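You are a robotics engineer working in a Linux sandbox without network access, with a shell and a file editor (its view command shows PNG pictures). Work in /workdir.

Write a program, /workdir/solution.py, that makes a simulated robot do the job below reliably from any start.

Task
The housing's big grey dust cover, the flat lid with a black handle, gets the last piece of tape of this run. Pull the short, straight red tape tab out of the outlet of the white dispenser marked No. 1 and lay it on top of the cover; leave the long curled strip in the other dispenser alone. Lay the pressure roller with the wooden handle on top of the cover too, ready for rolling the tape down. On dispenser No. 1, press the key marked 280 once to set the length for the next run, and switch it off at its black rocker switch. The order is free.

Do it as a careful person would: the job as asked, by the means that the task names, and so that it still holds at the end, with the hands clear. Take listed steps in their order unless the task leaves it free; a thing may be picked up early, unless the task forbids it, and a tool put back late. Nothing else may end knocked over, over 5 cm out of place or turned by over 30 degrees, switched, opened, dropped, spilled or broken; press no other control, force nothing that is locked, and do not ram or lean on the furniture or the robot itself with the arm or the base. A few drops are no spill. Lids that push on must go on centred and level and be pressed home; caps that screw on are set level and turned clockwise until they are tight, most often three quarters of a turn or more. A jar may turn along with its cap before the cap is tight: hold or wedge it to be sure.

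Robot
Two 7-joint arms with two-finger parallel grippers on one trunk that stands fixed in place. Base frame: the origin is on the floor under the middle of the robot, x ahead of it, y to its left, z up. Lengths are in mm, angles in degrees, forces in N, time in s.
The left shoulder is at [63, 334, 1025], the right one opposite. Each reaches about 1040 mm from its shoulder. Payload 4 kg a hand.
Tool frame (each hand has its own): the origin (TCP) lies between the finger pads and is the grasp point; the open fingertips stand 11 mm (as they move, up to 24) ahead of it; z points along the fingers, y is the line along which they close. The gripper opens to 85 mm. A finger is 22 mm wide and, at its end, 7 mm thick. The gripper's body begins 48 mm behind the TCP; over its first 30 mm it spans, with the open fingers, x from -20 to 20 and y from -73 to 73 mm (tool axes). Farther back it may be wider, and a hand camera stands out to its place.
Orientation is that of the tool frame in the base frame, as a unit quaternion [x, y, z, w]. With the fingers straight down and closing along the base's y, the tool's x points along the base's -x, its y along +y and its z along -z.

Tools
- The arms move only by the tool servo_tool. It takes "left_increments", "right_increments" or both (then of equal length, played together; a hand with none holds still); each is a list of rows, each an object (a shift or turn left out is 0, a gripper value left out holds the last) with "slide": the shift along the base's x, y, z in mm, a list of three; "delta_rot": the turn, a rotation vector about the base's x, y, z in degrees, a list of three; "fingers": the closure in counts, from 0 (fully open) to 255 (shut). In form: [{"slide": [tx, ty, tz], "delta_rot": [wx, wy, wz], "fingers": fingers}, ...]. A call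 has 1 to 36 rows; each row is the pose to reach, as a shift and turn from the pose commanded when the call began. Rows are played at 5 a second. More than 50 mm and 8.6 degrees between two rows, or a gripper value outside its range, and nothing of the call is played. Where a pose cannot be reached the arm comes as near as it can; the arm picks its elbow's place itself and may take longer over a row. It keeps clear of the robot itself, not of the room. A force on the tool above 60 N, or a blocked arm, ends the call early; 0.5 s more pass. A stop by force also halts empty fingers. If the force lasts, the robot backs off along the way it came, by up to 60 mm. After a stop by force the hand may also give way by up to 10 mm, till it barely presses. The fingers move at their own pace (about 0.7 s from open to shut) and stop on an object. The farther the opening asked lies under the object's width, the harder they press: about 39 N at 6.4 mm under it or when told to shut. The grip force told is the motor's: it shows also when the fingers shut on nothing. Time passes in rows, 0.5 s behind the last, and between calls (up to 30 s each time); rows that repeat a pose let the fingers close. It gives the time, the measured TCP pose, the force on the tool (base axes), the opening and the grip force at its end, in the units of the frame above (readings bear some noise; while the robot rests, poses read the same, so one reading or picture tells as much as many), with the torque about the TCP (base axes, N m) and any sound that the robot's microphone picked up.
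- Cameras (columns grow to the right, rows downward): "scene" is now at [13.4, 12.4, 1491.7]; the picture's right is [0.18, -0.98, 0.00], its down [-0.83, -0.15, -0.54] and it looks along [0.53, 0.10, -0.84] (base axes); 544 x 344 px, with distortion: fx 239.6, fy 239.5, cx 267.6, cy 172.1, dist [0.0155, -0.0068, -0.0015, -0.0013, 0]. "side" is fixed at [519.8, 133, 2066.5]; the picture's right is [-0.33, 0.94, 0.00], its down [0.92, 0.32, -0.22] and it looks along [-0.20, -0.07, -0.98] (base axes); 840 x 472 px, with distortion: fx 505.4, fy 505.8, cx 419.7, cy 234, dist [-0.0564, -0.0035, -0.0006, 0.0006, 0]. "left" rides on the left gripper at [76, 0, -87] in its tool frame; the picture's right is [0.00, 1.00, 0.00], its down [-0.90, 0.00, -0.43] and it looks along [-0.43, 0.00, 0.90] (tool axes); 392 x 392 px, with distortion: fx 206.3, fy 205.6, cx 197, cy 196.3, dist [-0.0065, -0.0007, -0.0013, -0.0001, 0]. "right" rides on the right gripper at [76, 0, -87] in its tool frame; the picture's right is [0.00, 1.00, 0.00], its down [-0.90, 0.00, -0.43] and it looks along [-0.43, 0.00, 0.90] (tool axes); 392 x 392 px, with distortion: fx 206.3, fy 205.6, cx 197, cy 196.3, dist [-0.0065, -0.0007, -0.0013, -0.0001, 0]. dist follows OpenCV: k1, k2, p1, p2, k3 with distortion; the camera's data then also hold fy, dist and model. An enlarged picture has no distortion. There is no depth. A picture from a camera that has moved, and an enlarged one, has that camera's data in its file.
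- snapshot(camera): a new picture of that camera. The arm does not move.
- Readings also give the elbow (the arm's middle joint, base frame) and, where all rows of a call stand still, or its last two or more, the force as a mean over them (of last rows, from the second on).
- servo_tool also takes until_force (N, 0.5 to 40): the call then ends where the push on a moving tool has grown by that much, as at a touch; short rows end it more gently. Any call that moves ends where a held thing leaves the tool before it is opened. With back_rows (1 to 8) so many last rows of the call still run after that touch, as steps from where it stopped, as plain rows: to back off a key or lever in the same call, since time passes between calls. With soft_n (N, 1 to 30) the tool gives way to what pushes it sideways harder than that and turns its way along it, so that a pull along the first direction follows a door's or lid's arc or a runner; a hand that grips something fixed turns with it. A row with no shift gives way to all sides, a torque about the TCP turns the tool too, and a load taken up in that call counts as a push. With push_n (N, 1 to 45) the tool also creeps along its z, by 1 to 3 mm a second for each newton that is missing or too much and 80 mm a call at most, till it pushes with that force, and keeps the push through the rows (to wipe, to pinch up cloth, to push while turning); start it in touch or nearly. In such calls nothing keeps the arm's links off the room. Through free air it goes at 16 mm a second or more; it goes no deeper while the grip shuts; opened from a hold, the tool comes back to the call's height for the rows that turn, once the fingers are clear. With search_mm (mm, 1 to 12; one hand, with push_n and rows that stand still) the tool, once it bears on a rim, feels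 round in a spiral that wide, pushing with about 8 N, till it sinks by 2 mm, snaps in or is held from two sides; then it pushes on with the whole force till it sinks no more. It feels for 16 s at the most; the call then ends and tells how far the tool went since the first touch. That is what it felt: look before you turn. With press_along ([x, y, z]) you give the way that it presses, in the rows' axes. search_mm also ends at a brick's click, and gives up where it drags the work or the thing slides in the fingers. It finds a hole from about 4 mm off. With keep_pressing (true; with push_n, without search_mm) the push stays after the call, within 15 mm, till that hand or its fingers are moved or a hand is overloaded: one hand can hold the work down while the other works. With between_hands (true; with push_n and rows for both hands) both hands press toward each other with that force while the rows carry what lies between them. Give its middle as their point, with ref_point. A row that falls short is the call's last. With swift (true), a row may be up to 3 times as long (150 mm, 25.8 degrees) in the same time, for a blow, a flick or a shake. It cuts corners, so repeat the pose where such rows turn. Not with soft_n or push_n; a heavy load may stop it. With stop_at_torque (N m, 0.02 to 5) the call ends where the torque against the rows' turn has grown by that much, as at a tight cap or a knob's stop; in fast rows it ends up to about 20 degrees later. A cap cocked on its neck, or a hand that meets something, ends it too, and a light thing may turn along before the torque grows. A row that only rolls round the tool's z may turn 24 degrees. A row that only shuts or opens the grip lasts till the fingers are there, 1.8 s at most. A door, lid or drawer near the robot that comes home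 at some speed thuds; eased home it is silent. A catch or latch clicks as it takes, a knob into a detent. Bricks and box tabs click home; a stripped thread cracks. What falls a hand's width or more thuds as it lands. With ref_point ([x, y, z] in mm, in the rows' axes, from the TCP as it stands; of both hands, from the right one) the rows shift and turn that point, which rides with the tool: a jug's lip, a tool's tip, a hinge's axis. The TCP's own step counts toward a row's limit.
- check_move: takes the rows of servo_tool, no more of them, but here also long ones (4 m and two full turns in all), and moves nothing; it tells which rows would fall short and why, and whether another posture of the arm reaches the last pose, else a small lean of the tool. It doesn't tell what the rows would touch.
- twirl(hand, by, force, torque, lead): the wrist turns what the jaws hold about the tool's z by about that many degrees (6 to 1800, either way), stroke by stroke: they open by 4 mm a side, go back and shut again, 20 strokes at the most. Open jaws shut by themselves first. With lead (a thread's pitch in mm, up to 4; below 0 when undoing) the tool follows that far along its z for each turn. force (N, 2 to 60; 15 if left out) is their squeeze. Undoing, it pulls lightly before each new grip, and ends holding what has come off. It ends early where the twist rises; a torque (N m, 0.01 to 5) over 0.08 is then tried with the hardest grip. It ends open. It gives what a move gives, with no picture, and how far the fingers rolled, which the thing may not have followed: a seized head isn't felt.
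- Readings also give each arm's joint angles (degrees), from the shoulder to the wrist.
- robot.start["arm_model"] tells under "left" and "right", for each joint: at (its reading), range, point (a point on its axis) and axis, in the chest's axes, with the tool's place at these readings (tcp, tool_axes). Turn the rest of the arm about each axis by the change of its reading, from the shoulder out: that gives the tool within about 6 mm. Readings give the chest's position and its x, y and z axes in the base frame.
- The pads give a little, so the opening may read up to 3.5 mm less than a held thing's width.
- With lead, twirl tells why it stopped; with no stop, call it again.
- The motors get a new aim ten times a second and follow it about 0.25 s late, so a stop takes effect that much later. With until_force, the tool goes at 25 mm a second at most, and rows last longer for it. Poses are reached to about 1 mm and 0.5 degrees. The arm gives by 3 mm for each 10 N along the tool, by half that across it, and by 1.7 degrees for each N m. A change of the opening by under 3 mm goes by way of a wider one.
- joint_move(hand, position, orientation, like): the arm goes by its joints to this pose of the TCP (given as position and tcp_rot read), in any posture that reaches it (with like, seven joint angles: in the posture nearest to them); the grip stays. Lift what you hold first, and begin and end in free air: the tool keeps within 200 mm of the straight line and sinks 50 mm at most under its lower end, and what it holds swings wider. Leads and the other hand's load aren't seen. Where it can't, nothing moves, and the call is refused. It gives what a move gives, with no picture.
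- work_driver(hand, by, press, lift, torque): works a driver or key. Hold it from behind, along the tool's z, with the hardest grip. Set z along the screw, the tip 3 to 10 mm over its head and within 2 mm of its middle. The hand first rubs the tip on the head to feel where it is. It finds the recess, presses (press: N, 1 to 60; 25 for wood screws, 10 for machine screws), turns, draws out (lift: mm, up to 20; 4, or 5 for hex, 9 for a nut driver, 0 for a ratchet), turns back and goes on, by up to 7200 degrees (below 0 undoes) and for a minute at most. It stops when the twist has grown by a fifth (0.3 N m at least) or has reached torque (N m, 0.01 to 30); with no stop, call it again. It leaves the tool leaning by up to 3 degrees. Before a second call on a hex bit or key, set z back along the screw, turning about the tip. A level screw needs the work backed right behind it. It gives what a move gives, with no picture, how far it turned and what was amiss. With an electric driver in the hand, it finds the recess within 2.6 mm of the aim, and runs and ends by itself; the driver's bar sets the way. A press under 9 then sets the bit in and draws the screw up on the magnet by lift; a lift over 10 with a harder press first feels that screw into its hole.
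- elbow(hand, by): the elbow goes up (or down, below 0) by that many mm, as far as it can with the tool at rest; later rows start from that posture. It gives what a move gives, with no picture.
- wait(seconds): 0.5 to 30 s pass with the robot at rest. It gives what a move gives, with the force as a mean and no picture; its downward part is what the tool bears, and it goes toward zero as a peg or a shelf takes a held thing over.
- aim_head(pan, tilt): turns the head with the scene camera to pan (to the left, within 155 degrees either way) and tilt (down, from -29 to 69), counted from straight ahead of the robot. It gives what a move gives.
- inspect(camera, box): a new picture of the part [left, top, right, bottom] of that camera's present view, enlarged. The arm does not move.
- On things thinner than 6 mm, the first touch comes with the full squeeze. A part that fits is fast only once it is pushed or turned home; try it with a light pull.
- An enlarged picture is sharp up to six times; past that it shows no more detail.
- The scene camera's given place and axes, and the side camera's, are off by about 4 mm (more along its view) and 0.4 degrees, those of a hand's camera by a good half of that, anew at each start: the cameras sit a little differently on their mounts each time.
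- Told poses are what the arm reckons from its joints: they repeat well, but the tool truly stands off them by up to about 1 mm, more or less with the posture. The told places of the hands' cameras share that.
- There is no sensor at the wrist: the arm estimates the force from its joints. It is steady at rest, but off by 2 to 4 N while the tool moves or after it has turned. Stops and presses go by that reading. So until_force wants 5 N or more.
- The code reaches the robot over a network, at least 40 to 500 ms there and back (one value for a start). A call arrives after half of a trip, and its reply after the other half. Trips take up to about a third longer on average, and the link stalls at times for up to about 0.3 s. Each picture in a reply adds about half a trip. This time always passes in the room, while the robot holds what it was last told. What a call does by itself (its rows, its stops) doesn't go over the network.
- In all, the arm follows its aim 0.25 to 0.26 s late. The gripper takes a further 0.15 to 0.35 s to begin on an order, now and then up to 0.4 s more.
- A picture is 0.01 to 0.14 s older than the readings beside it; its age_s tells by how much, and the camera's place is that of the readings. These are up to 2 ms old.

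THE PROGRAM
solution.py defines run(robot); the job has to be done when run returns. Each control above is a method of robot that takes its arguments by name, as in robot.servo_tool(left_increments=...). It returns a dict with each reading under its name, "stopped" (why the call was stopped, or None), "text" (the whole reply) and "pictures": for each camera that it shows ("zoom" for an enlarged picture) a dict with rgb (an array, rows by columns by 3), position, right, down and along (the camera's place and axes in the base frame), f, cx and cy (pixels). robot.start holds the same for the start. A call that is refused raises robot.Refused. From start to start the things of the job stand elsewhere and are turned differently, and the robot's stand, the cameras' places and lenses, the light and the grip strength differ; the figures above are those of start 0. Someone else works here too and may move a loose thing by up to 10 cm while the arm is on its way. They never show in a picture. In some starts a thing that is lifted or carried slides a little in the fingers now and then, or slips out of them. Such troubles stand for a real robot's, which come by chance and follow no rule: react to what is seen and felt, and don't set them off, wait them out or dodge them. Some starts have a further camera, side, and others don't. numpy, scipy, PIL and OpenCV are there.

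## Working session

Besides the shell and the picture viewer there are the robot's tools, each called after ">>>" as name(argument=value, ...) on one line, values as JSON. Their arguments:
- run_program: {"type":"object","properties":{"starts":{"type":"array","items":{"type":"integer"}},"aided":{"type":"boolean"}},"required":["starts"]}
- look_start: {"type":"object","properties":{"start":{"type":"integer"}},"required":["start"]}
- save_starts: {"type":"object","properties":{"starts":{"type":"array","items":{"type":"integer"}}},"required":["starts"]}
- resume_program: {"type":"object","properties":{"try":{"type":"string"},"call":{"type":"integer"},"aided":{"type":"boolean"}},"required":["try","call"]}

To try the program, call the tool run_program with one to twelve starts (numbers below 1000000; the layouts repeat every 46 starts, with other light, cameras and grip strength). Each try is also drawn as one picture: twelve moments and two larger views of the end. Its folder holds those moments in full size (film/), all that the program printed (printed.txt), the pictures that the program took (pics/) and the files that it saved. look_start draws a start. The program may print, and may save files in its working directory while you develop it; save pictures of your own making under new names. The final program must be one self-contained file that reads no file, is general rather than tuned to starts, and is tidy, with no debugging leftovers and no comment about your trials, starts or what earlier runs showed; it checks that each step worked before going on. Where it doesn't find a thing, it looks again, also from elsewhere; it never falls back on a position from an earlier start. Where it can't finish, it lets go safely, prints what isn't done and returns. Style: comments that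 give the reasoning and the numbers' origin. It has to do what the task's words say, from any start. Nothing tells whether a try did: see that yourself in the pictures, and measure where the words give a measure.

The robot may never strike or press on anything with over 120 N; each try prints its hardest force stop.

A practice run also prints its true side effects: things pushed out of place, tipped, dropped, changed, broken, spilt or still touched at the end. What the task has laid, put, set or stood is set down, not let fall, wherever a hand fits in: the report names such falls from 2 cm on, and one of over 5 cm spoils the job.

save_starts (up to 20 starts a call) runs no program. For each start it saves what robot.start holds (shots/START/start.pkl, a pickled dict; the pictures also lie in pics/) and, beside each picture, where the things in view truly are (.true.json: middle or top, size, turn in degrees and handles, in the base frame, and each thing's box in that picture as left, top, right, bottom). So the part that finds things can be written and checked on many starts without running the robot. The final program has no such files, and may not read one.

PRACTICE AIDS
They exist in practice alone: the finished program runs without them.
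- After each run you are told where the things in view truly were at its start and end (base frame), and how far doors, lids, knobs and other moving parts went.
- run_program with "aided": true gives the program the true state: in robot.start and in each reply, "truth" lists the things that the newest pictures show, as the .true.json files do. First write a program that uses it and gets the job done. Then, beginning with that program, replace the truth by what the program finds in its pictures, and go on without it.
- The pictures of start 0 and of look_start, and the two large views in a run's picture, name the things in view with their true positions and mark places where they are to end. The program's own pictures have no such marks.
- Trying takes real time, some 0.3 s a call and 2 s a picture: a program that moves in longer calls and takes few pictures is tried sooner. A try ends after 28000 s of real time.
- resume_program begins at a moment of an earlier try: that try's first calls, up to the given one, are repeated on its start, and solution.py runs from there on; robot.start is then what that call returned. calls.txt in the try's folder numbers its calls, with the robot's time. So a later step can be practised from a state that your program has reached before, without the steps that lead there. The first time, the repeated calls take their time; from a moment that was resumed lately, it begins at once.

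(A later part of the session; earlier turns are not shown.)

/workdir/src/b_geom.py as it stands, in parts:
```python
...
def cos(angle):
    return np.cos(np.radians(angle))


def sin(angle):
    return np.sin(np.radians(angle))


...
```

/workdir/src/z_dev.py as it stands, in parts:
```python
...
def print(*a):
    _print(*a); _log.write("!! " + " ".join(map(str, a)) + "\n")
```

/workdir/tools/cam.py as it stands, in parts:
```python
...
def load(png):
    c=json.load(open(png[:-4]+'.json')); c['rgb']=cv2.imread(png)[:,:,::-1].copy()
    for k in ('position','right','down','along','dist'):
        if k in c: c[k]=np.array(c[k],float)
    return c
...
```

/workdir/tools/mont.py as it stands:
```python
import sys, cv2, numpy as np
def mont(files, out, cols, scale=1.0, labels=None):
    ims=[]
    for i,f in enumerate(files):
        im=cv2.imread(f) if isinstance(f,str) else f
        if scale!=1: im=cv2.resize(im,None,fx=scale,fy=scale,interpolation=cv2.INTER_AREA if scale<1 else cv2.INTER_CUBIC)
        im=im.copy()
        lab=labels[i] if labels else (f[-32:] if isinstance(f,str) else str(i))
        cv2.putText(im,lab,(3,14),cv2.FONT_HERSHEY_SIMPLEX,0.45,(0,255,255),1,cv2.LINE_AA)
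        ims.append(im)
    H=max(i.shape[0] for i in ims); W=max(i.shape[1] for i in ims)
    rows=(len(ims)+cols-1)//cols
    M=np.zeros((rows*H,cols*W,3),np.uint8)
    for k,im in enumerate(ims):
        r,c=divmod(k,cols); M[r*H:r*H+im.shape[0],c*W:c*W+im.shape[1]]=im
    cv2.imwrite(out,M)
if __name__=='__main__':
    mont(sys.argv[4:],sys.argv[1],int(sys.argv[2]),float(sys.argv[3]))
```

```bash
cd /workdir && cat src/d_rig.py src/z_dev.py; cat exp/base.py
```

```text
# -------------------------------------------------------------------------------------- moving

class Rig:
    """The robot with its newest readings."""

    def __init__(self, robot):
        self.robot = robot
        self.readings = dict(robot.start)
        # Each hand rests high before its own shoulder, out of the head camera's view of the
        # bench, and turned so that its last joint has room both ways.
        self.left = Hand(self, "left", (330, 330, 1220), 30, [0, 0, 0, 75, 0, 105, 145])
        self.right = Hand(self, "right", (330, -420, 1200), -30, [-15, 0, 0, 75, 0, 105, 165])

    def call(self, control, **arguments):
        try:
            reply = getattr(self.robot, control)(**arguments)
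        except self.robot.Refused as refusal:
            raise Trouble(f"{control} was refused: {refusal}") from None
        self.readings.update(reply)
        return reply

    def picture(self, camera, reply):
        """The reply's picture, with the camera's place corrected and the robot's parts marked."""
        (picture,) = reply["pictures"].values()
        hidden = np.zeros(picture["rgb"].shape[:2], np.uint8)
        picture = dict(picture, camera=camera)
        for hand in (self.left, self.right):
            if hand.side == camera:
                picture["position"] = picture["position"] - hand.axes @ hand.eye_error
                hidden[int(0.55 * len(hidden)):] = 1  # the camera's own fingers
                continue
            for point, radius in hand.outline():
                depth = (point - picture["position"]) @ picture["along"]
                if depth > radius:
                    cv2.circle(hidden, project(picture, point).astype(int).tolist(),
                               int(picture["f"] * radius / depth), 1, -1)
        return dict(picture, hidden=hidden.astype(bool))

    def look(self, camera):
        return self.picture(camera, self.call("snapshot", camera=camera))

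    def zoom(self, picture, place, half_u, half_v):
        """A new, enlarged picture of the part of that view which shows the rectangle."""
        pixels = project(picture, place.at(np.array([-1, -1, 1, 1]) * half_u,
                                           np.array([-1, 1, -1, 1]) * half_v))
        size = np.array(picture["rgb"].shape[1::-1])
        low, high = pixels.min(axis=0), pixels.max(axis=0)
        half = size / 2 * np.clip(max((high - low) / size), 1 / 6, 1)  # sharp up to six times
        middle = np.clip((low + high) / 2, half, size - half)
        box = [int(edge) for edge in (*(middle - half), *(middle + half))]
        return self.picture(picture["camera"], self.call("inspect", camera=picture["camera"], box=box))


class Hand:
    """One arm.  A pose is the TCP's position with the tool's axes, as the columns of a matrix."""

    def __init__(self, rig, side, rest, rest_yaw, rest_joints):
        self.rig, self.side = rig, side
        self.rest, self.rest_joints = (np.array(rest, float), fingers_down(rest_yaw)), rest_joints
        # The camera's place in the tool frame as told, and by how much it has proved to be off.
        self.eye = self.axes.T @ (rig.readings["pictures"][side]["position"] - self.position)
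        self.eye_error = np.zeros(3)

    @property
    def position(self):
        return np.array(self.rig.readings[f"{self.side}_position"])

    @property
    def axes(self):
        return Rotation.from_quat(self.rig.readings[f"{self.side}_tcp_rot"]).as_matrix()

    @property
    def gap(self):
        return self.rig.readings[f"{self.side}_finger_gap"]

    def outline(self):
        """Balls that cover the arm: its links are about 100 thick, the open gripper 150."""
        joints = [SHOULDER[self.side], self.rig.readings[f"{self.side}_elbow"],
                  self.position - WRIST * self.axes[:, 2], self.position]
        return [(point, radius) for start, end, radius in zip(joints, joints[1:], (65, 60, 75))
                for point in np.linspace(start, end, 12)]

    def is_at(self, pose):
        return (np.linalg.norm(pose[0] - self.position) < 4
                and np.linalg.norm(turn_between(self.axes, pose[1])) < 3)

    def shifted(self, shift):
        return self.position + shift, self.axes

    def rows(self, poses):
        return [{"slide": (position - self.position).tolist(),
                 "delta_rot": turn_between(self.axes, axes).tolist()} for position, axes in poses]

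    def servo(self, rows, **options):
        return self.rig.call("servo_tool", **{f"{self.side}_increments": rows}, **options)["stopped"]

    def play(self, poses, step, **options):
        """Go straight from pose to pose, by at most the step and 8 degrees a row.  Gives the
        reason of a stop, or None."""
        way = []
        for (start, start_axes), (end, end_axes) in zip([self.shifted(0), *poses], poses):
            spin = turn_between(start_axes, end_axes)
            count = int(max(np.linalg.norm(end - start) / step, np.linalg.norm(spin) / 8)) + 1
            for share in np.arange(1, count + 1) / count:
                part = Rotation.from_rotvec(spin * share, degrees=True).as_matrix()
                way.append((start + (end - start) * share, part @ start_axes))
        for first in range(0, len(way), 22):  # so that no call turns by half a turn or more
            stopped = self.servo(self.rows(way[first:first + 22]), **options)
            if stopped:
                return stopped
        return None

    def go(self, *poses, step=45.0, **options):
        stopped = self.play(poses, step, **options)
        if stopped or not self.is_at(poses[-1]):
            raise Trouble(f"the {self.side} hand didn't get there ({stopped or 'out of reach'})")

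    def creep(self, *poses, step=4.0):
        self.go(*poses, step=step, until_force=GUARD)

    def travel(self, pose, clear_z):
        """Go to the pose, crossing over at the clear height or above it."""
        self.go(*[(np.append(position[:2], max(position[2], clear_z)), axes)
                  for position, axes in (self.shifted(0), pose)], pose)

    def can_reach(self, poses):
        reply = self.rig.call("check_move", **{f"{self.side}_increments": self.rows(poses)})
        return "every row is in reach" in reply["text"]

    def swing(self, pose, joints):
        """Go by the joints, which also settles the arm's posture.  Where the robot finds no way,
        it may find one from nearer by."""
        for _ in range(4):
            try:
                self.rig.call("joint_move", hand=self.side, position=pose[0].tolist(), like=joints,
                              orientation=Rotation.from_matrix(pose[1]).as_quat().tolist())
            except Trouble:
                shift = (pose[0] - self.position) / 2
                self.play([self.shifted(np.append(shift[:2], max(shift[2], 0)))], 45.0)
            if self.is_at(pose):
                return
        raise Trouble(f"the {self.side} arm didn't get into its posture")

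    def park(self, clear_z):
        if not self.is_at(self.rest):
            if self.position[2] < clear_z:
                self.play([self.shifted((clear_z - self.position[2]) * UP)], 45.0)
            self.swing(self.rest, self.rest_joints)

    def grip(self, gap):
        self.servo([{"fingers": round(255 * (1 - gap / FULL_GAP))}])




# ---- development logging
_call = Rig.call
_last = {}
def _logged(self, control, **a):
    try:
        r = _call(self, control, **a)
    except Trouble as e:
        _log.write(f"REFUSED {e}\n"); raise
    for t in r.get("truth") or []:
        if t["name"] == "tape tab" and _last.get("tab") != t["own_corners"]:
            _last["tab"] = t["own_corners"]; c = np.array(t["own_corners"]); d = c[2:].mean(0) - c[:2].mean(0)
            _log.write(f"   TRUE tab {c[:2].mean(0)} -> {c[2:].mean(0)} dip {np.degrees(np.arctan2(-d[2], np.hypot(*d[:2]))):.0f}\n")
        if t["name"] in ("pressure roller", "dust cover", "first tape dispenser") and _last.get(t["name"]) != (t["centre"], t.get("yaw")):
            _last[t["name"]] = (t["centre"], t.get("yaw")); _log.write(f"   TRUE {t['name']} {_last[t['name']]}\n")
    if control in ("servo_tool", "joint_move"):
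        side = a.get("hand") or ("left" if "left_increments" in a else "right")
        R = self.readings
        n = len(a.get(side + "_increments", []))
        _log.write(f"t={R['clock']} {control[:5]} {side} n={n} uf={a.get('until_force')} p={R[side+'_position']} F={R[side+'_contact_force']} gap={R[side+'_finger_gap']} gf={R[side+'_grip_force']} q={R[side+'_joint angles']} el={R[side+'_elbow']} {str(r['stopped'])[:90] if r['stopped'] else ''} {r.get('heard','')}\n")
    elif control == "check_move":
        _log.write("check: " + r["text"][:400].replace("\n", " ") + "\n")
    else:
        _log.write(f"{control} {a}\n")
    _log.flush()
    return r
Rig.call = _logged
_log = open("log.txt", "w")
def _show(x):
    if isinstance(x, float): return f'{x:.1f}'
    if isinstance(x, Place): return f"P({x.origin.round(1).tolist()},{x.yaw:.1f})"
    if isinstance(x, dict): return "pic" if "rgb" in x else str({k: round(v, 2) for k, v in x.items()})
    if isinstance(x, (list, tuple)): return "[" + ",".join(_show(y) for y in x) + "]"
    return str(x)
def _wrap(f, name):
    def g(*a, **k):
        r = f(*a, **k)
        _log.write(f"   >> {name} -> {_show(r)}\n")
        return r
    return g
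for _n in ("find_dispensers", "fit_panel", "read", "find_key", "display_is_lit", "find_cover", "find_roller", "find_handles", "find_tab_tip", "find_laid_tab"):
    globals()[_n] = _wrap(globals()[_n], _n)
for _n in ("press", "true_up", "moved_cover"):
    setattr(Job, _n, _wrap(getattr(Job, _n), _n))
_print = print
def print(*a):
    _print(*a); _log.write("!! " + " ".join(map(str, a)) + "\n")
def setup(robot):
    rig=Rig.__new__(Rig); rig.robot=robot; rig.readings=dict(robot.start)
    class H(Hand):
        def __init__(s,rig,side,rest,yaw,j): s.rig=rig; s.side=side; s.eye_error=np.zeros(3); s.eye=np.array([76,0,-87.]); s.rest,s.rest_joints=(np.array(rest,float),fingers_down(yaw)),j
    rig.left,rig.right=H(rig,'left',(330, 330, 1220), 30, [0, 0, 0, 75, 0, 105, 145]),H(rig,'right',(330, -420, 1200), -30, [-15, 0, 0, 75, 0, 105, 165])
    return rig
def truth(rig,name):
    return next((t for t in rig.readings.get('truth',[]) if t['name']==name),None)
```

```bash
cd /workdir && cat src/e_job.py
```

```text
# ------------------------------------------------------------------------------------- the job

ATTEMPTS = 4
HEAD_VIEWS = ((0, 56), (30, 54), (-30, 54), (0, 40))  # pan and tilt
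CLEARANCE = 270.0      # TCP over the bench in transit: the tips pass 60 over the tallest tape roll
VIEW_HEIGHT = 210.0    # the right camera over the deck, which keeps that hand at the clearance
PRESS_FORCE = 8.0      # N: a key or the rocker needs about 3, and the reading may be off by 4

ROLLER_GAP = 44.0      # 10 to spare on each side of the handle, and still narrow beside the dispenser
ROLLER_GRASP_U = 18.0  # on the handle, but towards the heavier head
ROLLER_LIFT = 28.0     # well over the cover's edge, and no real fall if the roller slips
ROLLER_SITE = (-10.0, -230.0)  # on the cover: between its handle and its nearer end

# The tab is pinched flat, one pad above and one below.  There is no room for the arm straight in
# front of the outlet, so the fingers come in askew, from the left, and pinch with a corner.
TAB_SKEWS = (55, 50, 60, 45, 65)
TAB_GAP = 35.0
TAB_BITE = 13.0        # of the tab's tip in the pads: a firm hold with little glue on the lower one
TAPE_FELT = 0.4        # the shut fingers read 0 when empty and about 1.1 on the tape
TAB_POSTURE = [80, 35, 0, 115, -45, -45, 80]  # the elbow up, clear of the bench and the pole
TAB_SITE = (-55.0, -115.0)  # on the cover, beside its lettering: where the tab's far end comes down
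# A straight pull shears the glue on the shelf and drags the whole dispenser along, so the tab is
# peeled: its tip swings up round the shelf's edge and follows the line of parting inwards.  These
# are (u, height, pitch) of the pinch.
PEEL = ((0.3, 3.4, 9), (1.1, 6.8, 18), (2.5, 10.2, 27), (4.5, 13.6, 36), (7, 17, 45),
        (14, 34, 45), (9, 50, 45), (-15, 70, 45))
# The free 48 mm may hang up to 35 degrees steeper than the pads point.  So they meet the cover at
# a flat pitch and trailing, which lands them on their glue side; then the pinch swings down round
# the stuck end, and steepens only as fast as the gripper's knuckles need to stay off the cover.
LAY = ((-13, 57, 35), (-24, 45, 35), (-31, 37, 40), (-36, 30, 45), (-40, 21.5, 55), (-42.5, 14, 66),
       (-43.5, 6, 80))
LAY_YAWS = (0, -15, -30, 15)  # of the tab on the cover, for the arm to choose from


class Pinch:
    """The left hand's poses for a tab that is pinched at that place and with that skew."""

    def __init__(self, place, skew):
        self.place, self.skew = place, skew

    def pose(self, u, h, pitch, place=None):
        """The pads' corner at u, h, the tape along u, and its free end dipped by the pitch."""
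        place = place or self.place
        along = cos(self.skew) * place.u - sin(self.skew) * place.v
        axes = turn(place.v, pitch) @ np.column_stack([np.cross(-UP, along), -UP, along])
        return place.at(u, 0, h) - axes @ PAD_CORNER, axes

    def stage(self):
        """High over the outlet, where the arm can take its posture in free air."""
        return self.pose(10, 220, 45)

    def way_in(self):
        """Down past the tab's tip with 9 mm to spare, from where it slides between the pads."""
        return [self.pose(-TAB_BITE - 9, h, pitch) for h, pitch in ((130, 20), (50, 0), (0, 0))]

    def way_out(self):
        return [self.pose(*knot) for knot in PEEL]

    def way_over(self, cover):
        """Over the deck to the cover, on a bow that keeps the wrist away from the shoulder."""
        start, end = self.pose(0, 170, 55), self.pose(-10, 130, 55, cover.shifted(*TAB_SITE))
        return [start, (np.append((start[0] + end[0])[:2] / 2 + (120, 0), start[0][2]), end[1]), end]

    def way_down(self, site):
        return [self.pose(*knot, site) for knot in ((-10, 100, 35), *LAY)]

    def way_off(self, site):
        """Back along the tape, which peels it off the lower pad and only shears the laid part."""
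        u, h, pitch = LAY[-1]
        return [self.pose(u - 25, h + rise, pitch, site) for rise in (0, 70)]


class Job:
    def __init__(self, robot):
        self.rig = Rig(robot)
        self.left, self.right = self.rig.left, self.rig.right
        self.bench, self.bench_felt = USUAL_BENCH, False
        self.dispenser = None
        self.roller_set_down = self.tab_let_go = False
        self.pinch = None  # set while the left hand holds the peeled tab

    # ---- Looking about.

    @property
    def clear_z(self):
        return self.bench + CLEARANCE

    def park(self):
        self.right.park(self.clear_z)
        self.left.park(self.clear_z)

    def views(self):
        """Pictures of the bench for as long as they are wanted: from the head, turned this way
        and that, and then from each hand, held high over its half."""
        self.park()
        for pan, tilt in HEAD_VIEWS:
            self.rig.call("aim_head", pan=pan, tilt=tilt)
            yield self.rig.look("scene")
        for hand, y in ((self.left, 230), (self.right, -200)):
            hand.travel((np.array([510, y, hand.rest[0][2]]), hand.rest[1]), self.clear_z)
            yield self.rig.look(hand.side)
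            self.park()

    def search(self, name, find):
        for picture in self.views():
            place = find(picture)
            if place:
                return place
        raise Trouble(f"{name} is nowhere to be seen")

    def search_cover(self):
        return self.search("the cover", lambda picture: find_cover(picture, self.bench + COVER_THICK))

    def search_roller(self):
        ahead = Place((500, 100, self.bench + HANDLE[1] / 2), 0)
        return self.search("the roller", lambda picture: find_roller(picture, ahead, 750, 2.5))

    def moved_cover(self, cover):
        """The cover's new place if it has been moved while the hand was on its way, else None."""
        self.rig.call("aim_head", pan=HEAD_VIEWS[1][0], tilt=HEAD_VIEWS[1][1])
        picture = self.rig.look("scene")
        if not bench_shows(picture, cover):
            return None
        seen = find_cover(picture, cover.origin[2])
        if not seen:
            raise Trouble("the cover isn't where it was")
        return seen

    # ---- Finding dispenser No. 1.

    def measure(self, guess):
        """A dispenser's place, seen with the right camera from where it is, with the picture and
        an enlarged one of the panel."""
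        picture = self.rig.look("right")
        score, place = max((match(picture, whiteness(picture), PANEL_PATTERN, guess.at(h=h), 45, 1.5,
                                  guess.yaw + np.arange(-12, 13, 2), 20)[0]
                            for h in ([0] if self.bench_felt else range(-24, 25, 8))),
                           key=lambda item: item[0])
        if score < 0.65:
            raise Trouble("the dispenser isn't where it was")
        close = self.rig.zoom(picture, place, PANEL[0] / 2 + 12, PANEL[1] / 2 + 8)
        return fit_panel(close, place, self.bench_felt), picture, close

    def sight(self, guess, u=0.0, v=0.0, yaw=-90.0):
        """The same from straight over that point of it."""
        axes = fingers_down(guess.yaw + yaw)
        self.right.travel((guess.at(u, v, VIEW_HEIGHT) - axes @ self.right.eye, axes), self.clear_z)
        return self.measure(guess)

    def find_number_one(self):
        """Read the dispensers' labels, from the left on, till one says No. 1."""
        for view in self.views():
            for rough in sorted(find_dispensers(view, self.bench + DECK), key=lambda p: -p.origin[1]):
                try:
                    place, picture, _ = self.sight(rough)
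                except Trouble:
                    continue
                digit = place.shifted(*NUMBER_UV)
                label = self.rig.zoom(picture, digit, 15, 15)
                scores = read(label, 255 - whiteness(label), digit, NUMBER_FIGURES, ("1", "2"))
                if scores["1"] > max(scores["2"], 0.55):
                    return place
            self.park()
        raise Trouble("dispenser No. 1 is nowhere to be seen")

    def true_up(self):
        """The right camera sits some 3 mm off its told place.  Sights with the hand turned half
        round err opposite ways, so the truth lies midway; the deck's height is felt."""
        hand, sights = self.right, []
        for yaw in (-270, -90):
            hand.go((hand.position, fingers_down(self.dispenser.yaw - 180)))  # the way the wrist turns
            sights.append(self.sight(self.dispenser, yaw=yaw)[0])
        turned, seen = sights
        if not turned.near(seen, 16, 3):
            raise Trouble("the dispenser has been moved")
        self.dispenser = Place((seen.origin + turned.origin) / 2, seen.yaw)
        hand.eye_error += hand.axes.T @ (seen.origin - self.dispenser.origin)
        deck_z, _ = self.press(*BARE_UV, 0.0)
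        if deck_z is None or abs(deck_z - self.dispenser.origin[2]) > 7:
            raise Trouble("the deck wasn't felt where it was seen")
        hand.eye_error += hand.axes.T @ UP * (self.dispenser.origin[2] - deck_z)
        self.dispenser = self.dispenser.at_height(deck_z)
        self.bench, self.bench_felt = deck_z - DECK, True

    def sight_number_one(self, u=0.0, v=0.0):
        """A fresh look at No. 1, which is searched for first unless its place is known."""
        self.dispenser = self.dispenser or self.find_number_one()
        try:
            if not self.bench_felt:
                self.true_up()
            self.dispenser, picture, close = self.sight(self.dispenser, u, v)
        except Trouble:
            self.dispenser = None
            raise
        return picture, close

    # ---- The controls.

    def press(self, u, v, top):
        """Press straight down on the deck with the shut fingers and let go in the same call, so
        that a key isn't held or made to chatter.  The fingers close along u: their 14 mm fit
        between the neighbouring keys.  Gives the height at which the tips met the force (or None)
        and whether something clicked."""
        hand, axes = self.right, fingers_down(self.dispenser.yaw - 90)
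        hand.grip(SHUT)
        hand.travel((self.dispenser.at(u, v, top + TIP + 45), axes), self.clear_z)
        if v == 0 and not self.measure(self.dispenser)[0].near(self.dispenser, 3.5, 2):
            raise Trouble("the dispenser has been moved")
        hand.creep((self.dispenser.at(u, v, top + TIP + 10), axes))
        depth = 26  # 10 of air, 7 of doubt about the height, and the give of the key and the arm
        rows = [{"slide": [0, 0, -row]} for row in range(1, depth + 1)] + [{"slide": [0, 0, 0]}]
        reply = self.rig.call("servo_tool", right_increments=rows, until_force=PRESS_FORCE, back_rows=1)
        touch_z = hand.position[2] - depth - TIP if "a touch in row" in reply["text"] else None
        return touch_z, "click" in str(reply.get("heard"))

    def set_length(self):
        """The display doesn't answer the key.  Its click tells that it took, and so does a touch
        at the end of its travel; only without either is it safe to press again."""
        for u, v in ((0, 0), (-40, 25), (40, -25)):  # from elsewhere, a gleam lies elsewhere
            _, close = self.sight_number_one(u, v)
            key_u = find_key(close, self.dispenser, "280")
            if key_u is not None:
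                break
        else:
            raise Trouble("the keys can't be read")
        touch_z, clicked = self.press(key_u, 0, KEY_TOP)
        bottom = self.dispenser.at(h=KEY_TOP - KEY_TRAVEL)[2]
        if not (clicked or touch_z is not None and touch_z < bottom + KEY_TRAVEL / 2):
            raise Trouble("the key didn't go down")

    def is_on(self):
        _, close = self.sight_number_one()
        return display_is_lit(close, self.dispenser)

    def switch_off(self):
        if self.is_on():
            self.press(ROCKER_OFF_U, 0, ROCKER_TOP)
            if self.is_on():
                raise Trouble("the display is still lit")

    # ---- The roller.

    @property
    def holds_roller(self):
        return abs(self.left.gap - HANDLE[1]) < 6

    @staticmethod
    def roller_pose(roller, height):
        """The fingers straddle the handle, their tips 4 mm over the bench at height 0.  Of the two
        yaws that do so, the left wrist can reach the one between -30 and 150."""
        return (roller.at(ROLLER_GRASP_U, 0, TIP + 4 - HANDLE[1] / 2 + height),
                fingers_down(wrap(roller.yaw - 60, 180) + 60))

    def pick_roller(self, roller):
        hand = self.left
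        hand.grip(ROLLER_GAP)
        for _ in range(ATTEMPTS):
            hand.travel(self.roller_pose(roller, 190), self.clear_z)
            roller = find_roller(self.rig.look("left"), roller, 220, 1.0)
            if not roller:
                raise Trouble("the roller isn't where it was")
            hand.go(self.roller_pose(roller, 190))
            hand.creep(self.roller_pose(roller, 50), step=5)
            # From here the gripper may hide the wheel, but the handle tells if it still lies there.
            if any(handle.near(roller, 12, 8)
                   for handle in find_handles(self.rig.look("left"), roller, 100, 1.0)):
                hand.creep(self.roller_pose(roller, 0))
                hand.grip(SHUT)
                if not self.holds_roller:
                    raise Trouble("the fingers missed the roller's handle")
                return roller
        raise Trouble("the roller doesn't stay where it is")

    def set_down(self):
        """Lower the roller till it bears, and let go.  If it hangs askew, one end meets the force
        early: then the hand goes on down and levels it.  Tells whether it was held to the last."""
        hand, level = self.left, self.bench + COVER_THICK + TIP + 4
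        for _ in range(3):
            hand.play([hand.shifted((level - 6 - hand.position[2]) * UP)], 2.0, until_force=6)
            if hand.position[2] < level + 5:
                break
        held = self.holds_roller
        hand.grip(ROLLER_GAP)
        return held

    def move_roller(self):
        hand, cover = self.left, self.search_cover()
        roller = self.pick_roller(self.search_roller())
        middle = hand.axes.T @ (roller.at(np.mean(ROLLER_U)) - hand.position)
        hand.creep(hand.shifted(ROLLER_LIFT * UP))
        for _ in range(ATTEMPTS):
            axes = fingers_down(cover.yaw + 25)  # keeps the last joint off its limit over the cover
            end = np.append((cover.at(*ROLLER_SITE) - axes @ middle)[:2], hand.position[2])
            # Mostly sideways at first, and unturned, to get clear of what stands behind the roller.
            u, v, _ = cover.local(end) - cover.local(hand.position)
            hand.go(hand.shifted(u / 4 * cover.u + v / 2 * cover.v), (end, axes), step=20)
            cover = self.moved_cover(cover)
            if not cover:
                break
        if not self.set_down():
            raise Trouble("the roller has slipped")

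    def roller_is_laid(self):
        return on_cover(self.search_cover(), self.search_roller().at(np.array(ROLLER_U)))

    def lay_roller(self):
        if not (self.roller_set_down and self.roller_is_laid()):
            self.roller_set_down = False
            self.move_roller()
            self.roller_set_down = True
            if not self.roller_is_laid():
                raise Trouble("the roller doesn't lie on the cover")

    # ---- The tab.

    def sight_tab(self):
        """The place at which to pinch the tab, or None.  From over the deck's front edge the right
        camera sees both the panel and the outlet."""
        picture, _ = self.sight_number_one(-65, 30)
        outlet = self.dispenser.shifted(SHELF_U - TAB[0] / 2, OUTLET_V, SHELF_H)
        tip = find_tab_tip(self.rig.zoom(picture, outlet, 45, 45), self.dispenser)
        # The tip droops a little, and the pads reach less far to the right of their corner.
        return tip and tip.shifted(TAB_BITE, -2, -1.5)

    def pull_tab(self, cover):
        hand, place = self.left, self.sight_tab()
        if not place:
            raise Trouble("no short, straight tab stands out of the outlet")
        self.park()
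        hand.grip(TAB_GAP)
        hand.swing(Pinch(place, TAB_SKEWS[0]).stage(), TAB_POSTURE)
        for pinch in (Pinch(place, skew) for skew in TAB_SKEWS):
            if hand.can_reach([*pinch.way_in(), pinch.pose(0, 0, 0), *pinch.way_out(),
                               *pinch.way_over(cover)]):
                break
        else:
            raise Trouble("the tab is out of reach")
        high, *low = pinch.way_in()
        hand.go(high, step=25)
        hand.creep(*low, step=5)
        try:
            pinch.place = self.sight_tab()
            if not (pinch.place and pinch.place.near(place, 6, 4)):
                raise Trouble("the tab has been moved")
            hand.creep(pinch.pose(0, 0, 0))
            hand.grip(SHUT)
            if hand.gap < TAPE_FELT:
                raise Trouble("the fingers missed the tab")
            hand.creep(*pinch.way_out(), step=2.5)
            if hand.gap < TAPE_FELT:
                raise Trouble("the tab didn't come away in the fingers")
        except Trouble:
            hand.grip(TAB_GAP)
            hand.play([hand.shifted(-25 * place.u)], 4.0)
            raise
        self.pinch = pinch
        self.right.park(self.clear_z)

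    def put_tab(self, cover):
        hand, pinch = self.left, self.pinch
        hand.go(*pinch.way_over(cover), step=25)
        for _ in range(ATTEMPTS):
            cover = self.moved_cover(cover) or cover
            for site in (cover.shifted(*TAB_SITE, yaw=yaw) for yaw in LAY_YAWS):
                if hand.can_reach(pinch.way_down(site) + pinch.way_off(site)):
                    break
            else:
                raise Trouble("the cover is out of reach")
            high, *low = pinch.way_down(site)
            hand.go(high, step=25)
            hand.play(low, 3.0, until_force=GUARD)
            # The lower pad sticks to the glue: opened by degrees, it peels off gently.
            for gap in (10, 20, 30, 45):
                hand.grip(gap)
            hand.play(pinch.way_off(site), 5.0)
            hand.grip(SHUT)
            if hand.gap < TAPE_FELT:
                self.pinch, self.tab_let_go = None, True
                return
        raise Trouble("the tab stays on the fingers")

    def lay_tab(self):
        if not self.tab_let_go:
            cover = self.search_cover()
            if self.pinch and self.left.gap >= TAPE_FELT:
                self.left.swing(self.pinch.stage(), TAB_POSTURE)
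            else:
                self.pull_tab(cover)
            self.put_tab(cover)
        cover = self.search_cover()
        site = cover.shifted(TAB_SITE[0] - TAB[0] / 2, TAB_SITE[1])
        self.search("the tab on the cover",
                    lambda picture: find_laid_tab(self.rig.zoom(picture, site, 120, 120), cover))

    # ---- The whole.

    def withdraw(self):
        """Set down the roller if it is held, and take both hands out of the way."""
        try:
            if self.holds_roller:
                self.set_down()
            self.park()
        except Trouble as trouble:
            print(f"While withdrawing: {trouble}.")

    def attempt(self, name, step):
        for _ in range(ATTEMPTS):
            try:
                step()
                return True
            except Trouble as trouble:
                print(f"While trying to {name}: {trouble}.")
                self.withdraw()
        return False


def run(robot):
    job = Job(robot)
    # The key only works while the dispenser is on.  The roller is checked once more at the end,
    # since the hand with the tab passes close to it.
    steps = [("press the key 280", job.set_length),
             ("switch the dispenser off", job.switch_off),
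             ("lay the roller on the cover", job.lay_roller),
             ("lay the tab on the cover", job.lay_tab),
             ("lay the roller on the cover", job.lay_roller)]
    done = {name: job.attempt(name, step) for name, step in steps}
    job.withdraw()
    missing = [name for name in done if not done[name]]
    print(f"Not done: {'; '.join(missing)}." if missing else "All done.")
```

```bash
cd /workdir && ls runs | tail -30; cat tools/lg.sh; tools/lg.sh 020_start17 | sed -n 30,110p | cut -c1-200
```

```text
012_start0
013_start0
014_start14
014_start16
014_start2
014_start9
015_start14
016_start14
017_start14
018_start1
018_start3
018_start4
018_start5
018_start6
018_start7
019_start10
019_start11
019_start12
019_start13
019_start15
019_start8
020_start17
020_start18
020_start19
020_start46
020_start47
020_start59
020_start60
020_start62
021_start19
#!/bin/bash
# usage: lg.sh run [from-pattern]
sed -e 's/ el=\[[^]]*\]//' -e 's/ q=\[[^]]*\]//' -e 's/ uf=None//' -e 's/stopped in row \([0-9]*\) ([a-z ]*): the force on the tool changed.*/FORCESTOP \1/' runs/$1/log.txt | grep -av '^snapshot\|^inspect\|^aim\|>> read \|find_handles' | cut -c1-170
   >> press -> [935.6,True]
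t=50.8 servo right n=5 p=[471.7, -329.7, 1057.4] F=[0.3, 0.3, -1.7] gap=0.0 gf=28.4  
   >> fit_panel -> P([461.9, -254.5, 933.9],7.6)
   >> display_is_lit -> True
t=51.9 servo right n=1 p=[471.8, -329.4, 1057.2] F=[1.3, -0.7, -0.7] gap=0.0 gf=28.3  
t=53.3 servo right n=4 p=[418.4, -259.9, 1013.1] F=[1.3, 0.2, -0.2] gap=0.0 gf=28.7  
   >> fit_panel -> P([461.7, -253.8, 933.9],7.7)
t=56.0 servo right n=9 uf=12.0 p=[419.4, -260.5, 977.2] F=[-3.3, -2.4, 0.8] gap=0.0 gf=28.1  
t=61.2 servo right n=27 uf=8.0 p=[419.3, -260.5, 990.2] F=[0.8, 0.5, -2.1] gap=0.0 gf=28.5  click
   >> press -> [940.2,True]
t=62.8 servo right n=5 p=[472.4, -329.4, 1057.4] F=[-1.7, 2.3, -1.9] gap=0.0 gf=28.5  
   >> fit_panel -> P([461.8, -254.6, 933.9],7.5)
   >> display_is_lit -> False
t=67.4 joint right n=0 p=[330.3, -420.5, 1200.3] F=[2.2, -0.6, -2.9] gap=0.0 gf=28.3  
   >> find_cover -> P([571.8, 346.8, 782.9],0.0)
   >> find_roller -> P([516.2, -61.6, 791.9],-178.8)
t=72.0 servo left n=1 p=[330.0, 330.4, 1220.2] F=[0.0, -0.9, -0.5] gap=44.4 gf=0.1  
t=75.4 servo left n=14 p=[497.9, -62.6, 998.2] F=[-0.4, -0.4, 1.2] gap=44.4 gf=0.1  
   >> find_roller -> P([511.7, -60.2, 791.9],-178.9)
t=76.4 servo left n=1 p=[493.8, -60.4, 997.7] F=[-0.4, -0.6, 0.8] gap=44.4 gf=0.0  
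t=81.5 servo left n=22 uf=12.0 p=[494.1, -60.4, 887.4] F=[0.8, 0.5, 1.1] gap=44.4 gf=0.1  
t=83.3 servo left n=6 uf=12.0 p=[493.9, -60.0, 858.5] F=[-1.3, -0.8, -1.0] gap=44.4 gf=0.1  
   TRUE pressure roller ([475.0, -84.0, 793.0], 166.0)
t=86.5 servo left n=13 uf=12.0 p=[493.5, -64.6, 826.3] F=[1.5, 2.0, 1.3] gap=44.4 gf=0.1 FORCESTOP 12
!! While trying to lay the roller on the cover: the left hand didn't get there (FORCESTOP 12
   TRUE pressure roller ([475.0, -83.0, 793.0], 166.0)
t=88.1 servo left n=5 p=[494.0, -63.9, 1048.8] F=[1.5, -0.6, -1.2] gap=44.4 gf=0.0  
t=90.8 joint left n=0 p=[329.7, 330.0, 1219.5] F=[1.6, 0.0, -1.4] gap=44.4 gf=0.1  
   >> find_cover -> P([571.3, 346.8, 782.9],0.0)
   >> find_roller -> P([512.8, -95.1, 791.9],166.5)
t=94.3 servo left n=1 p=[329.8, 330.0, 1219.5] F=[2.1, 0.2, -1.3] gap=44.4 gf=0.1  
t=97.7 servo left n=14 p=[495.6, -91.3, 998.9] F=[0.1, -0.2, -0.3] gap=44.4 gf=0.0  
   >> find_roller -> P([508.1, -93.3, 791.9],166.0)
t=98.7 servo left n=1 p=[490.5, -88.7, 996.9] F=[-0.3, -1.2, 0.1] gap=44.4 gf=0.1  
t=103.4 servo left n=22 uf=12.0 p=[490.6, -89.3, 910.2] F=[0.4, 2.6, 0.5] gap=44.4 gf=0.1 FORCESTOP 21
!! While trying to lay the roller on the cover: the left hand didn't get there (FORCESTOP 21
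t=104.8 servo left n=4 p=[490.5, -89.1, 1050.9] F=[-0.2, 1.3, -0.5] gap=44.4 gf=0.1  
t=107.8 joint left n=0 p=[329.8, 330.4, 1219.7] F=[2.3, 0.1, -0.1] gap=44.4 gf=0.0  
   >> find_cover -> P([571.3, 346.8, 782.9],0.0)
   >> find_roller -> P([512.8, -95.1, 791.9],166.8)
t=111.2 servo left n=1 p=[330.0, 330.2, 1219.6] F=[1.9, 1.0, -0.2] gap=44.4 gf=0.1  
t=114.6 servo left n=14 p=[495.5, -91.3, 998.7] F=[-0.5, 0.9, -0.1] gap=44.4 gf=0.0  
   >> find_roller -> P([508.1, -93.4, 791.9],166.0)
t=115.6 servo left n=1 p=[490.0, -88.8, 998.1] F=[0.4, 0.3, -1.3] gap=44.4 gf=0.1  
t=120.4 servo left n=22 uf=12.0 p=[491.2, -88.5, 910.0] F=[-0.5, 1.1, 1.9] gap=44.0 gf=0.0 FORCESTOP 21
!! While trying to lay the roller on the cover: the left hand didn't get there (FORCESTOP 21
t=121.8 servo left n=4 p=[490.4, -88.8, 1049.9] F=[-0.7, 0.6, 0.4] gap=44.4 gf=0.1  
t=124.7 joint left n=0 p=[329.4, 330.0, 1220.0] F=[2.5, 0.2, 0.3] gap=44.4 gf=0.1  
   >> find_cover -> P([571.8, 346.8, 782.9],0.0)
   >> find_roller -> P([512.8, -95.1, 791.9],166.7)
t=128.2 servo left n=1 p=[329.9, 329.7, 1219.8] F=[2.2, 0.2, 0.5] gap=44.4 gf=0.0  
t=131.6 servo left n=14 p=[495.7, -91.2, 998.3] F=[-1.6, 0.5, 1.5] gap=44.4 gf=0.1  
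   >> find_roller -> P([508.2, -93.2, 791.9],166.0)
t=132.6 servo left n=1 p=[490.0, -88.3, 998.0] F=[-0.1, 1.1, 1.3] gap=44.4 gf=0.1  
t=137.5 servo left n=22 uf=12.0 p=[491.5, -88.8, 910.2] F=[0.3, 0.2, 0.5] gap=44.4 gf=0.2 FORCESTOP 21
!! While trying to lay the roller on the cover: the left hand didn't get there (FORCESTOP 21
t=138.9 servo left n=4 p=[490.6, -88.8, 1049.9] F=[-0.6, 0.3, -0.4] gap=44.4 gf=0.0  
t=141.8 joint left n=0 p=[329.5, 330.5, 1220.5] F=[2.1, 0.0, -1.5] gap=44.4 gf=0.1  
   >> find_cover -> P([571.3, 346.8, 782.9],0.0)
t=145.6 servo right n=9 p=[403.5, -307.8, 1057.5] F=[1.2, 1.0, -1.9] gap=0.0 gf=28.4  
   >> fit_panel -> P([461.0, -254.3, 933.9],7.6)
   >> find_tab_tip -> P([333.0, -213.7, 859.9],7.6)
t=150.6 joint right n=0 p=[329.9, -420.7, 1200.2] F=[3.7, 1.0, -2.3] gap=0.0 gf=28.8  
t=151.8 servo left n=1 p=[329.9, 330.1, 1220.4] F=[1.1, -0.6, -1.4] gap=35.2 gf=0.1  
t=159.0 joint left n=0 p=[339.9, -201.9, 1092.9] F=[4.6, 0.4, -1.9] gap=35.2 gf=0.1  
check: every row is in reach
t=160.7 servo left n=5 p=[303.0, -205.9, 995.2] F=[4.0, 2.0, -1.5] gap=35.2 gf=0.0  
t=165.7 servo left n=22 uf=12.0 p=[301.6, -207.5, 890.6] F=[0.2, 1.2, 0.6] gap=35.2 gf=0.0  
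t=167.7 servo left n=7 uf=12.0 p=[302.1, -206.0, 858.8] F=[-0.3, -0.5, 0.4] gap=35.2 gf=0.0  
t=170.1 servo right n=9 p=[402.8, -308.0, 1057.5] F=[3.5, -0.8, -2.4] gap=0.0 gf=28.1  
   >> fit_panel -> P([461.2, -254.4, 933.9],7.6)
   >> find_tab_tip -> P([333.2, -213.8, 859.9],7.6)
t=172.3 servo left n=6 uf=12.0 p=[324.0, -204.3, 858.6] F=[-1.5, -0.2, -0.3] gap=35.2 gf=0.1  
   TRUE tab [ 331.5 -213.   858. ] -> [ 390.5 -205.   860. ] dip -2
t=173.9 servo left n=1 p=[323.6, -204.1, 858.2] F=[-0.7, 0.1, -0.8] gap=1.1 gf=35.4  
   TRUE tab [ 348.  -211.   898.5] -> [ 390.5 -205.   860. ] dip 42
t=178.9 servo left n=22 uf=12.0 p=[342.0, -201.7, 902.7] F=[1.6, -3.1, -2.1] gap=1.1 gf=35.2  
   TRUE tab [ 320.5 -215.   939. ] -> [ 355.5 -212.5  891.5] dip 54
t=183.9 servo left n=22 uf=12.0 p=[314.9, -205.5, 943.3] F=[0.2, 0.8, 1.0] gap=1.1 gf=36.1  
   TRUE tab [ 321.5 -214.5  939. ] -> [ 355.5 -212.   891. ] dip 55
t=188.4 joint right n=0 p=[330.3, -420.4, 1200.3] F=[0.9, 0.0, -2.6] gap=0.0 gf=28.3  
```

```bash
cd /workdir && python3 - <<'E'
import json,glob,numpy as np
for s in range(20):
    T={}
    for f in glob.glob(f'shots/{s}/**/*.true.json',recursive=True):
        d=json.load(open(f))
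        L=d if isinstance(d,list) else d.get('things',d)
        for t in L: T[t['name']]=t
    if s==0:
        for n,t in T.items(): print(n,{k:v for k,v in t.items() if k not in('name','box')})
    r=T.get('pressure roller');d=T.get('first tape dispenser');c=T.get('dust cover')
    print(s,'roller',r and (r['centre'],r.get('yaw')),'disp',d['centre'],'cover',c['centre'],c.get('yaw'))
E
```

```text
tape tab {'centre': [361.0, -259.0, 859.0], 'corners': [[392.0, -265.0, 860.0], [389.0, -245.0, 860.0], [330.0, -253.0, 856.0], [333.0, -273.0, 856.0]], 'top_z': 860.0, 'own_corners': [[330.0, -253.0, 856.0], [333.0, -273.0, 856.0], [392.0, -265.0, 860.0], [389.0, -245.0, 860.0]], 'lies_open': 1.0}
dust cover {'centre': [556.0, 357.0, 806.0], 'size': [680.0, 320.0, 50.0], 'yaw': -87.0, 'tilt': 0, 'foot_top_z': [780.0, 831.0], 'handles': [[556.0, 357.0, 823.0]]}
pressure roller {'centre': [482.0, -105.0, 793.0], 'size': [172.0, 49.0, 26.0], 'yaw': 0.0, 'tilt': 0, 'foot_top_z': [780.0, 807.0]}
first dispenser short length key {'centre': [475.0, -302.0, 936.0], 'handles': [[475.0, -302.0, 937.0]], 'moves': 'slides', 'axis': [0.0, 0.0, -1.0], 'now': -0.0, 'shut_open': [0.0, 2.0]}
first dispenser power switch {'centre': [412.0, -311.0, 939.0], 'handles': [[404.0, -312.0, 940.0]], 'moves': 'turns', 'axis': [0.13, -0.99, 0.0], 'pivot': [412.0, -311.0, 938.0], 'now': 7.0, 'shut_open': [-7.0, 7.0]}
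first dispenser roller knob {'centre': [408.0, -253.0, 946.0], 'handles': [[408.0, -253.0, 948.0]], 'moves': 'turns', 'axis': [0.0, 0.0, -1.0], 'pivot': [408.0, -253.0, 934.0], 'now': 70.0, 'shut_open': [-70.0, 70.0]}
first dispenser feed key {'centre': [437.0, -307.0, 936.0], 'handles': [[437.0, -307.0, 937.0]], 'moves': 'slides', 'axis': [0.0, 0.0, -1.0], 'now': -0.0, 'shut_open': [0.0, 2.0]}
first dispenser tab length key {'centre': [456.0, -305.0, 936.0], 'handles': [[456.0, -305.0, 937.0]], 'moves': 'slides', 'axis': [0.0, 0.0, -1.0], 'now': -0.0, 'shut_open': [0.0, 2.0]}
second dispenser roller knob {'centre': [426.0, -393.0, 946.0], 'handles': [[426.0, -393.0, 948.0]], 'moves': 'turns', 'axis': [0.0, 0.0, -1.0], 'pivot': [426.0, -393.0, 934.0], 'now': 70.0, 'shut_open': [-70.0, 70.0]}
first dispenser long length key {'centre': [494.0, -300.0, 936.0], 'handles': [[494.0, -300.0, 937.0]], 'moves': 'slides', 'axis': [0.0, 0.0, -1.0], 'now': -0.0, 'shut_open': [0.0, 2.0]}
first dispenser mode switch {'centre': [548.0, -293.0, 939.0], 'handles': [[541.0, -294.0, 942.0]], 'moves': 'turns', 'axis': [0.13, -0.99, 0.0], 'pivot': [548.0, -293.0, 938.0], 'now': -7.0, 'shut_open': [-7.0, 7.0]}
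second dispenser power switch {'centre': [430.0, -451.0, 939.0], 'handles': [[422.0, -452.0, 940.0]], 'moves': 'turns', 'axis': [0.13, -0.99, 0.0], 'pivot': [430.0, -451.0, 938.0], 'now': 7.0, 'shut_open': [-7.0, 7.0]}
second dispenser feed key {'centre': [455.0, -447.0, 936.0], 'handles': [[455.0, -447.0, 937.0]], 'moves': 'slides', 'axis': [0.0, 0.0, -1.0], 'now': -0.0, 'shut_open': [0.0, 2.0]}
second dispenser tab length key {'centre': [474.0, -445.0, 936.0], 'handles': [[474.0, -445.0, 937.0]], 'moves': 'slides', 'axis': [0.0, 0.0, -1.0], 'now': -0.0, 'shut_open': [0.0, 2.0]}
second dispenser short length key {'centre': [493.0, -442.0, 936.0], 'handles': [[493.0, -442.0, 937.0]], 'moves': 'slides', 'axis': [0.0, 0.0, -1.0], 'now': -0.0, 'shut_open': [0.0, 2.0]}
first dispenser reel hub {'centre': [565.0, -238.0, 910.0], 'moves': 'turns', 'axis': [0.13, -0.99, 0.0], 'pivot': [564.0, -232.0, 910.0], 'now': 0.0, 'shut_open': [0.0, 360.0]}Traceback (most recent call last):
  File "<stdin>", line 11, in <module>
TypeError: 'NoneType' object is not subscriptable
```

```bash
cd /workdir && ls shots/0 shots/0/pics; python3 - <<'E'
import json,glob,numpy as np
for s in range(20):
    T={}
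    for f in glob.glob(f'shots/{s}/**/*.true.json',recursive=True):
        d=json.load(open(f))
        L=d if isinstance(d,list) else d.get('things',d)
        for t in L: T[t['name']]=t
    if s==0:
        print([ (n,t['centre'],t.get('size'),t.get('yaw')) for n,t in T.items() if 'size' in t])
    r=T.get('pressure roller');k=T.get('first dispenser tab length key');c=T.get('dust cover')
    # panel middle ~ tab length key -(-5.5..)
    f=T.get('first dispenser feed key')
    if r and f:
        yaw=np.radians(7.6);u=np.array([np.cos(yaw),np.sin(yaw)]);v=np.array([-u[1],u[0]])
        o=np.array(f['centre'][:2])+24.5*u
        d=np.array(r['centre'][:2])-o
        print(s,'roller',r['centre'],r.get('yaw'),'uv',round(d@u),round(d@v),'cover',c and c['centre'],c and c.get('yaw'))
E
```

```text
shots/0:
pics
start.pkl

shots/0/pics:
000_left.json
000_left.png
000_left.true.json
000_right.json
000_right.png
000_right.true.json
000_scene.json
000_scene.png
000_scene.true.json
000_side.json
000_side.png
000_side.true.json
[('dust cover', [556.0, 357.0, 806.0], [680.0, 320.0, 50.0], -87.0), ('pressure roller', [482.0, -105.0, 793.0], [172.0, 49.0, 26.0], 0.0)]
0 roller [482.0, -105.0, 793.0] 0.0 uv 47 194 cover [556.0, 357.0, 806.0] -87.0
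1 roller [471.0, 6.0, 793.0] -176.0 uv 37 207 cover [570.0, 400.0, 806.0] -90.0
2 roller [432.0, -55.0, 793.0] 0.0 uv 47 194 cover [518.0, 412.0, 806.0] 92.0
3 roller [482.0, -105.0, 793.0] 0.0 uv 47 194 cover [525.0, 367.0, 806.0] 85.0
4 roller [482.0, -55.0, 793.0] 0.0 uv 47 194 cover [545.0, 385.0, 806.0] 86.0
5 roller [482.0, -55.0, 793.0] 0.0 uv 47 194 cover [533.0, 409.0, 806.0] 91.0
6 roller [432.0, -105.0, 793.0] 0.0 uv 47 194 cover [484.0, 387.0, 806.0] 86.0
7 roller [482.0, -105.0, 793.0] 0.0 uv 47 194 cover [554.0, 344.0, 806.0] 95.0
8 roller [482.0, -55.0, 793.0] 0.0 uv 47 194 cover [532.0, 391.0, 806.0] 84.0
9 roller [473.0, -64.0, 793.0] -1.0 uv 37 187 cover [570.0, 350.0, 806.0] -90.0
10 roller [532.0, -55.0, 793.0] 0.0 uv 47 194 cover [599.0, 393.0, 805.0] 96.0
11 roller [482.0, -105.0, 793.0] 0.0 uv 47 194 cover [542.0, 347.0, 806.0] 85.0
12 roller [532.0, -5.0, 793.0] 0.0 uv 47 194 cover [583.0, 458.0, 805.0] 97.0
13 roller [448.0, 0.0, 789.0] 174.0 uv 14 204 cover [570.0, 400.0, 806.0] -90.0
14 roller [500.0, -59.0, 789.0] 178.0 uv 15 195 cover [620.0, 350.0, 806.0] -90.0
15 roller [532.0, -105.0, 793.0] 0.0 uv 47 194 cover [617.0, 332.0, 806.0] 93.0
16 roller [395.0, -110.0, 789.0] -166.0 uv 9 194 cover [480.0, 341.0, 805.0] -83.0
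17 roller [476.0, -61.0, 793.0] -179.0 uv 40 189 cover [570.0, 350.0, 806.0] -90.0
18 roller [482.0, -5.0, 793.0] 0.0 uv 47 194 cover [587.0, 430.0, 806.0] -90.0
19 roller [521.0, -52.0, 793.0] 2.0 uv 36 199 cover [620.0, 350.0, 806.0] -90.0
```

```bash
cd /workdir && ls runs/020_start17 runs/020_start17/film; ls runs/020_start17/pics | sed -n 1,200p | grep -v json | tr '\n' ' '; sed -n 45,70p runs/020_start17/calls.txt | cut -c1-150
```

```text
runs/020_start17:
calls.txt
film
film.png
log.txt
pics
printed.txt
solution.py

runs/020_start17/film:
00_0s.png
01_24s.png
02_61s.png
03_75s.png
04_93s.png
05_126s.png
06_151s.png
07_208s.png
08_233s.png
09_252s.png
10_286s.png
11_302s.png
000_left.png 000_right.png 000_scene.png 000_side.png 005_scene.png 007_right.png 008_zoom.png 009_zoom.png 013_right.png 014_zoom.png 018_right.png 019_zoom.png 027_right.png 028_zoom.png 031_right.png 032_zoom.png 038_right.png 039_zoom.png 042_right.png 043_zoom.png 049_right.png 050_zoom.png 054_scene.png 056_scene.png 060_left.png 065_left.png 071_scene.png 073_scene.png 076_left.png 084_scene.png 086_scene.png 089_left.png 096_scene.png 098_scene.png 101_left.png 108_scene.png 110_right.png 111_zoom.png 112_zoom.png 124_right.png 125_zoom.png 126_zoom.png 137_scene.png 154_scene.png 156_scene.png 157_zoom.png 159_scene.png 161_scene.png 164_left.png 171_scene.png 173_scene.png 176_left.png 183_scene.png 185_scene.png 188_left.png 195_scene.png 197_scene.png 200_left.png 45 70.0 s aim_head
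46 70.0 s snapshot
47 72.0 s servo_tool
48 75.4 s servo_tool
49 75.5 s snapshot
50 76.4 s servo_tool
51 81.5 s servo_tool
52 83.3 s servo_tool
53 83.4 s snapshot
54 86.5 s servo_tool
55 88.1 s servo_tool
56 90.8 s joint_move
57 91.9 s aim_head
58 92.0 s snapshot
59 93.3 s aim_head
60 93.4 s snapshot
61 94.3 s servo_tool
62 97.7 s servo_tool
63 97.8 s snapshot
64 98.7 s servo_tool
65 103.4 s servo_tool
66 104.8 s servo_tool
67 107.8 s joint_move
68 108.8 s aim_head
69 108.9 s snapshot
70 110.2 s aim_head
```

```bash
cd /workdir && python3 tools/mont.py tmp/m.png 3 1.3 runs/020_start17/pics/060_left.png runs/020_start17/pics/065_left.png runs/020_start17/pics/076_left.png && ls tmp/m.png
```

```text
tmp/m.png
```

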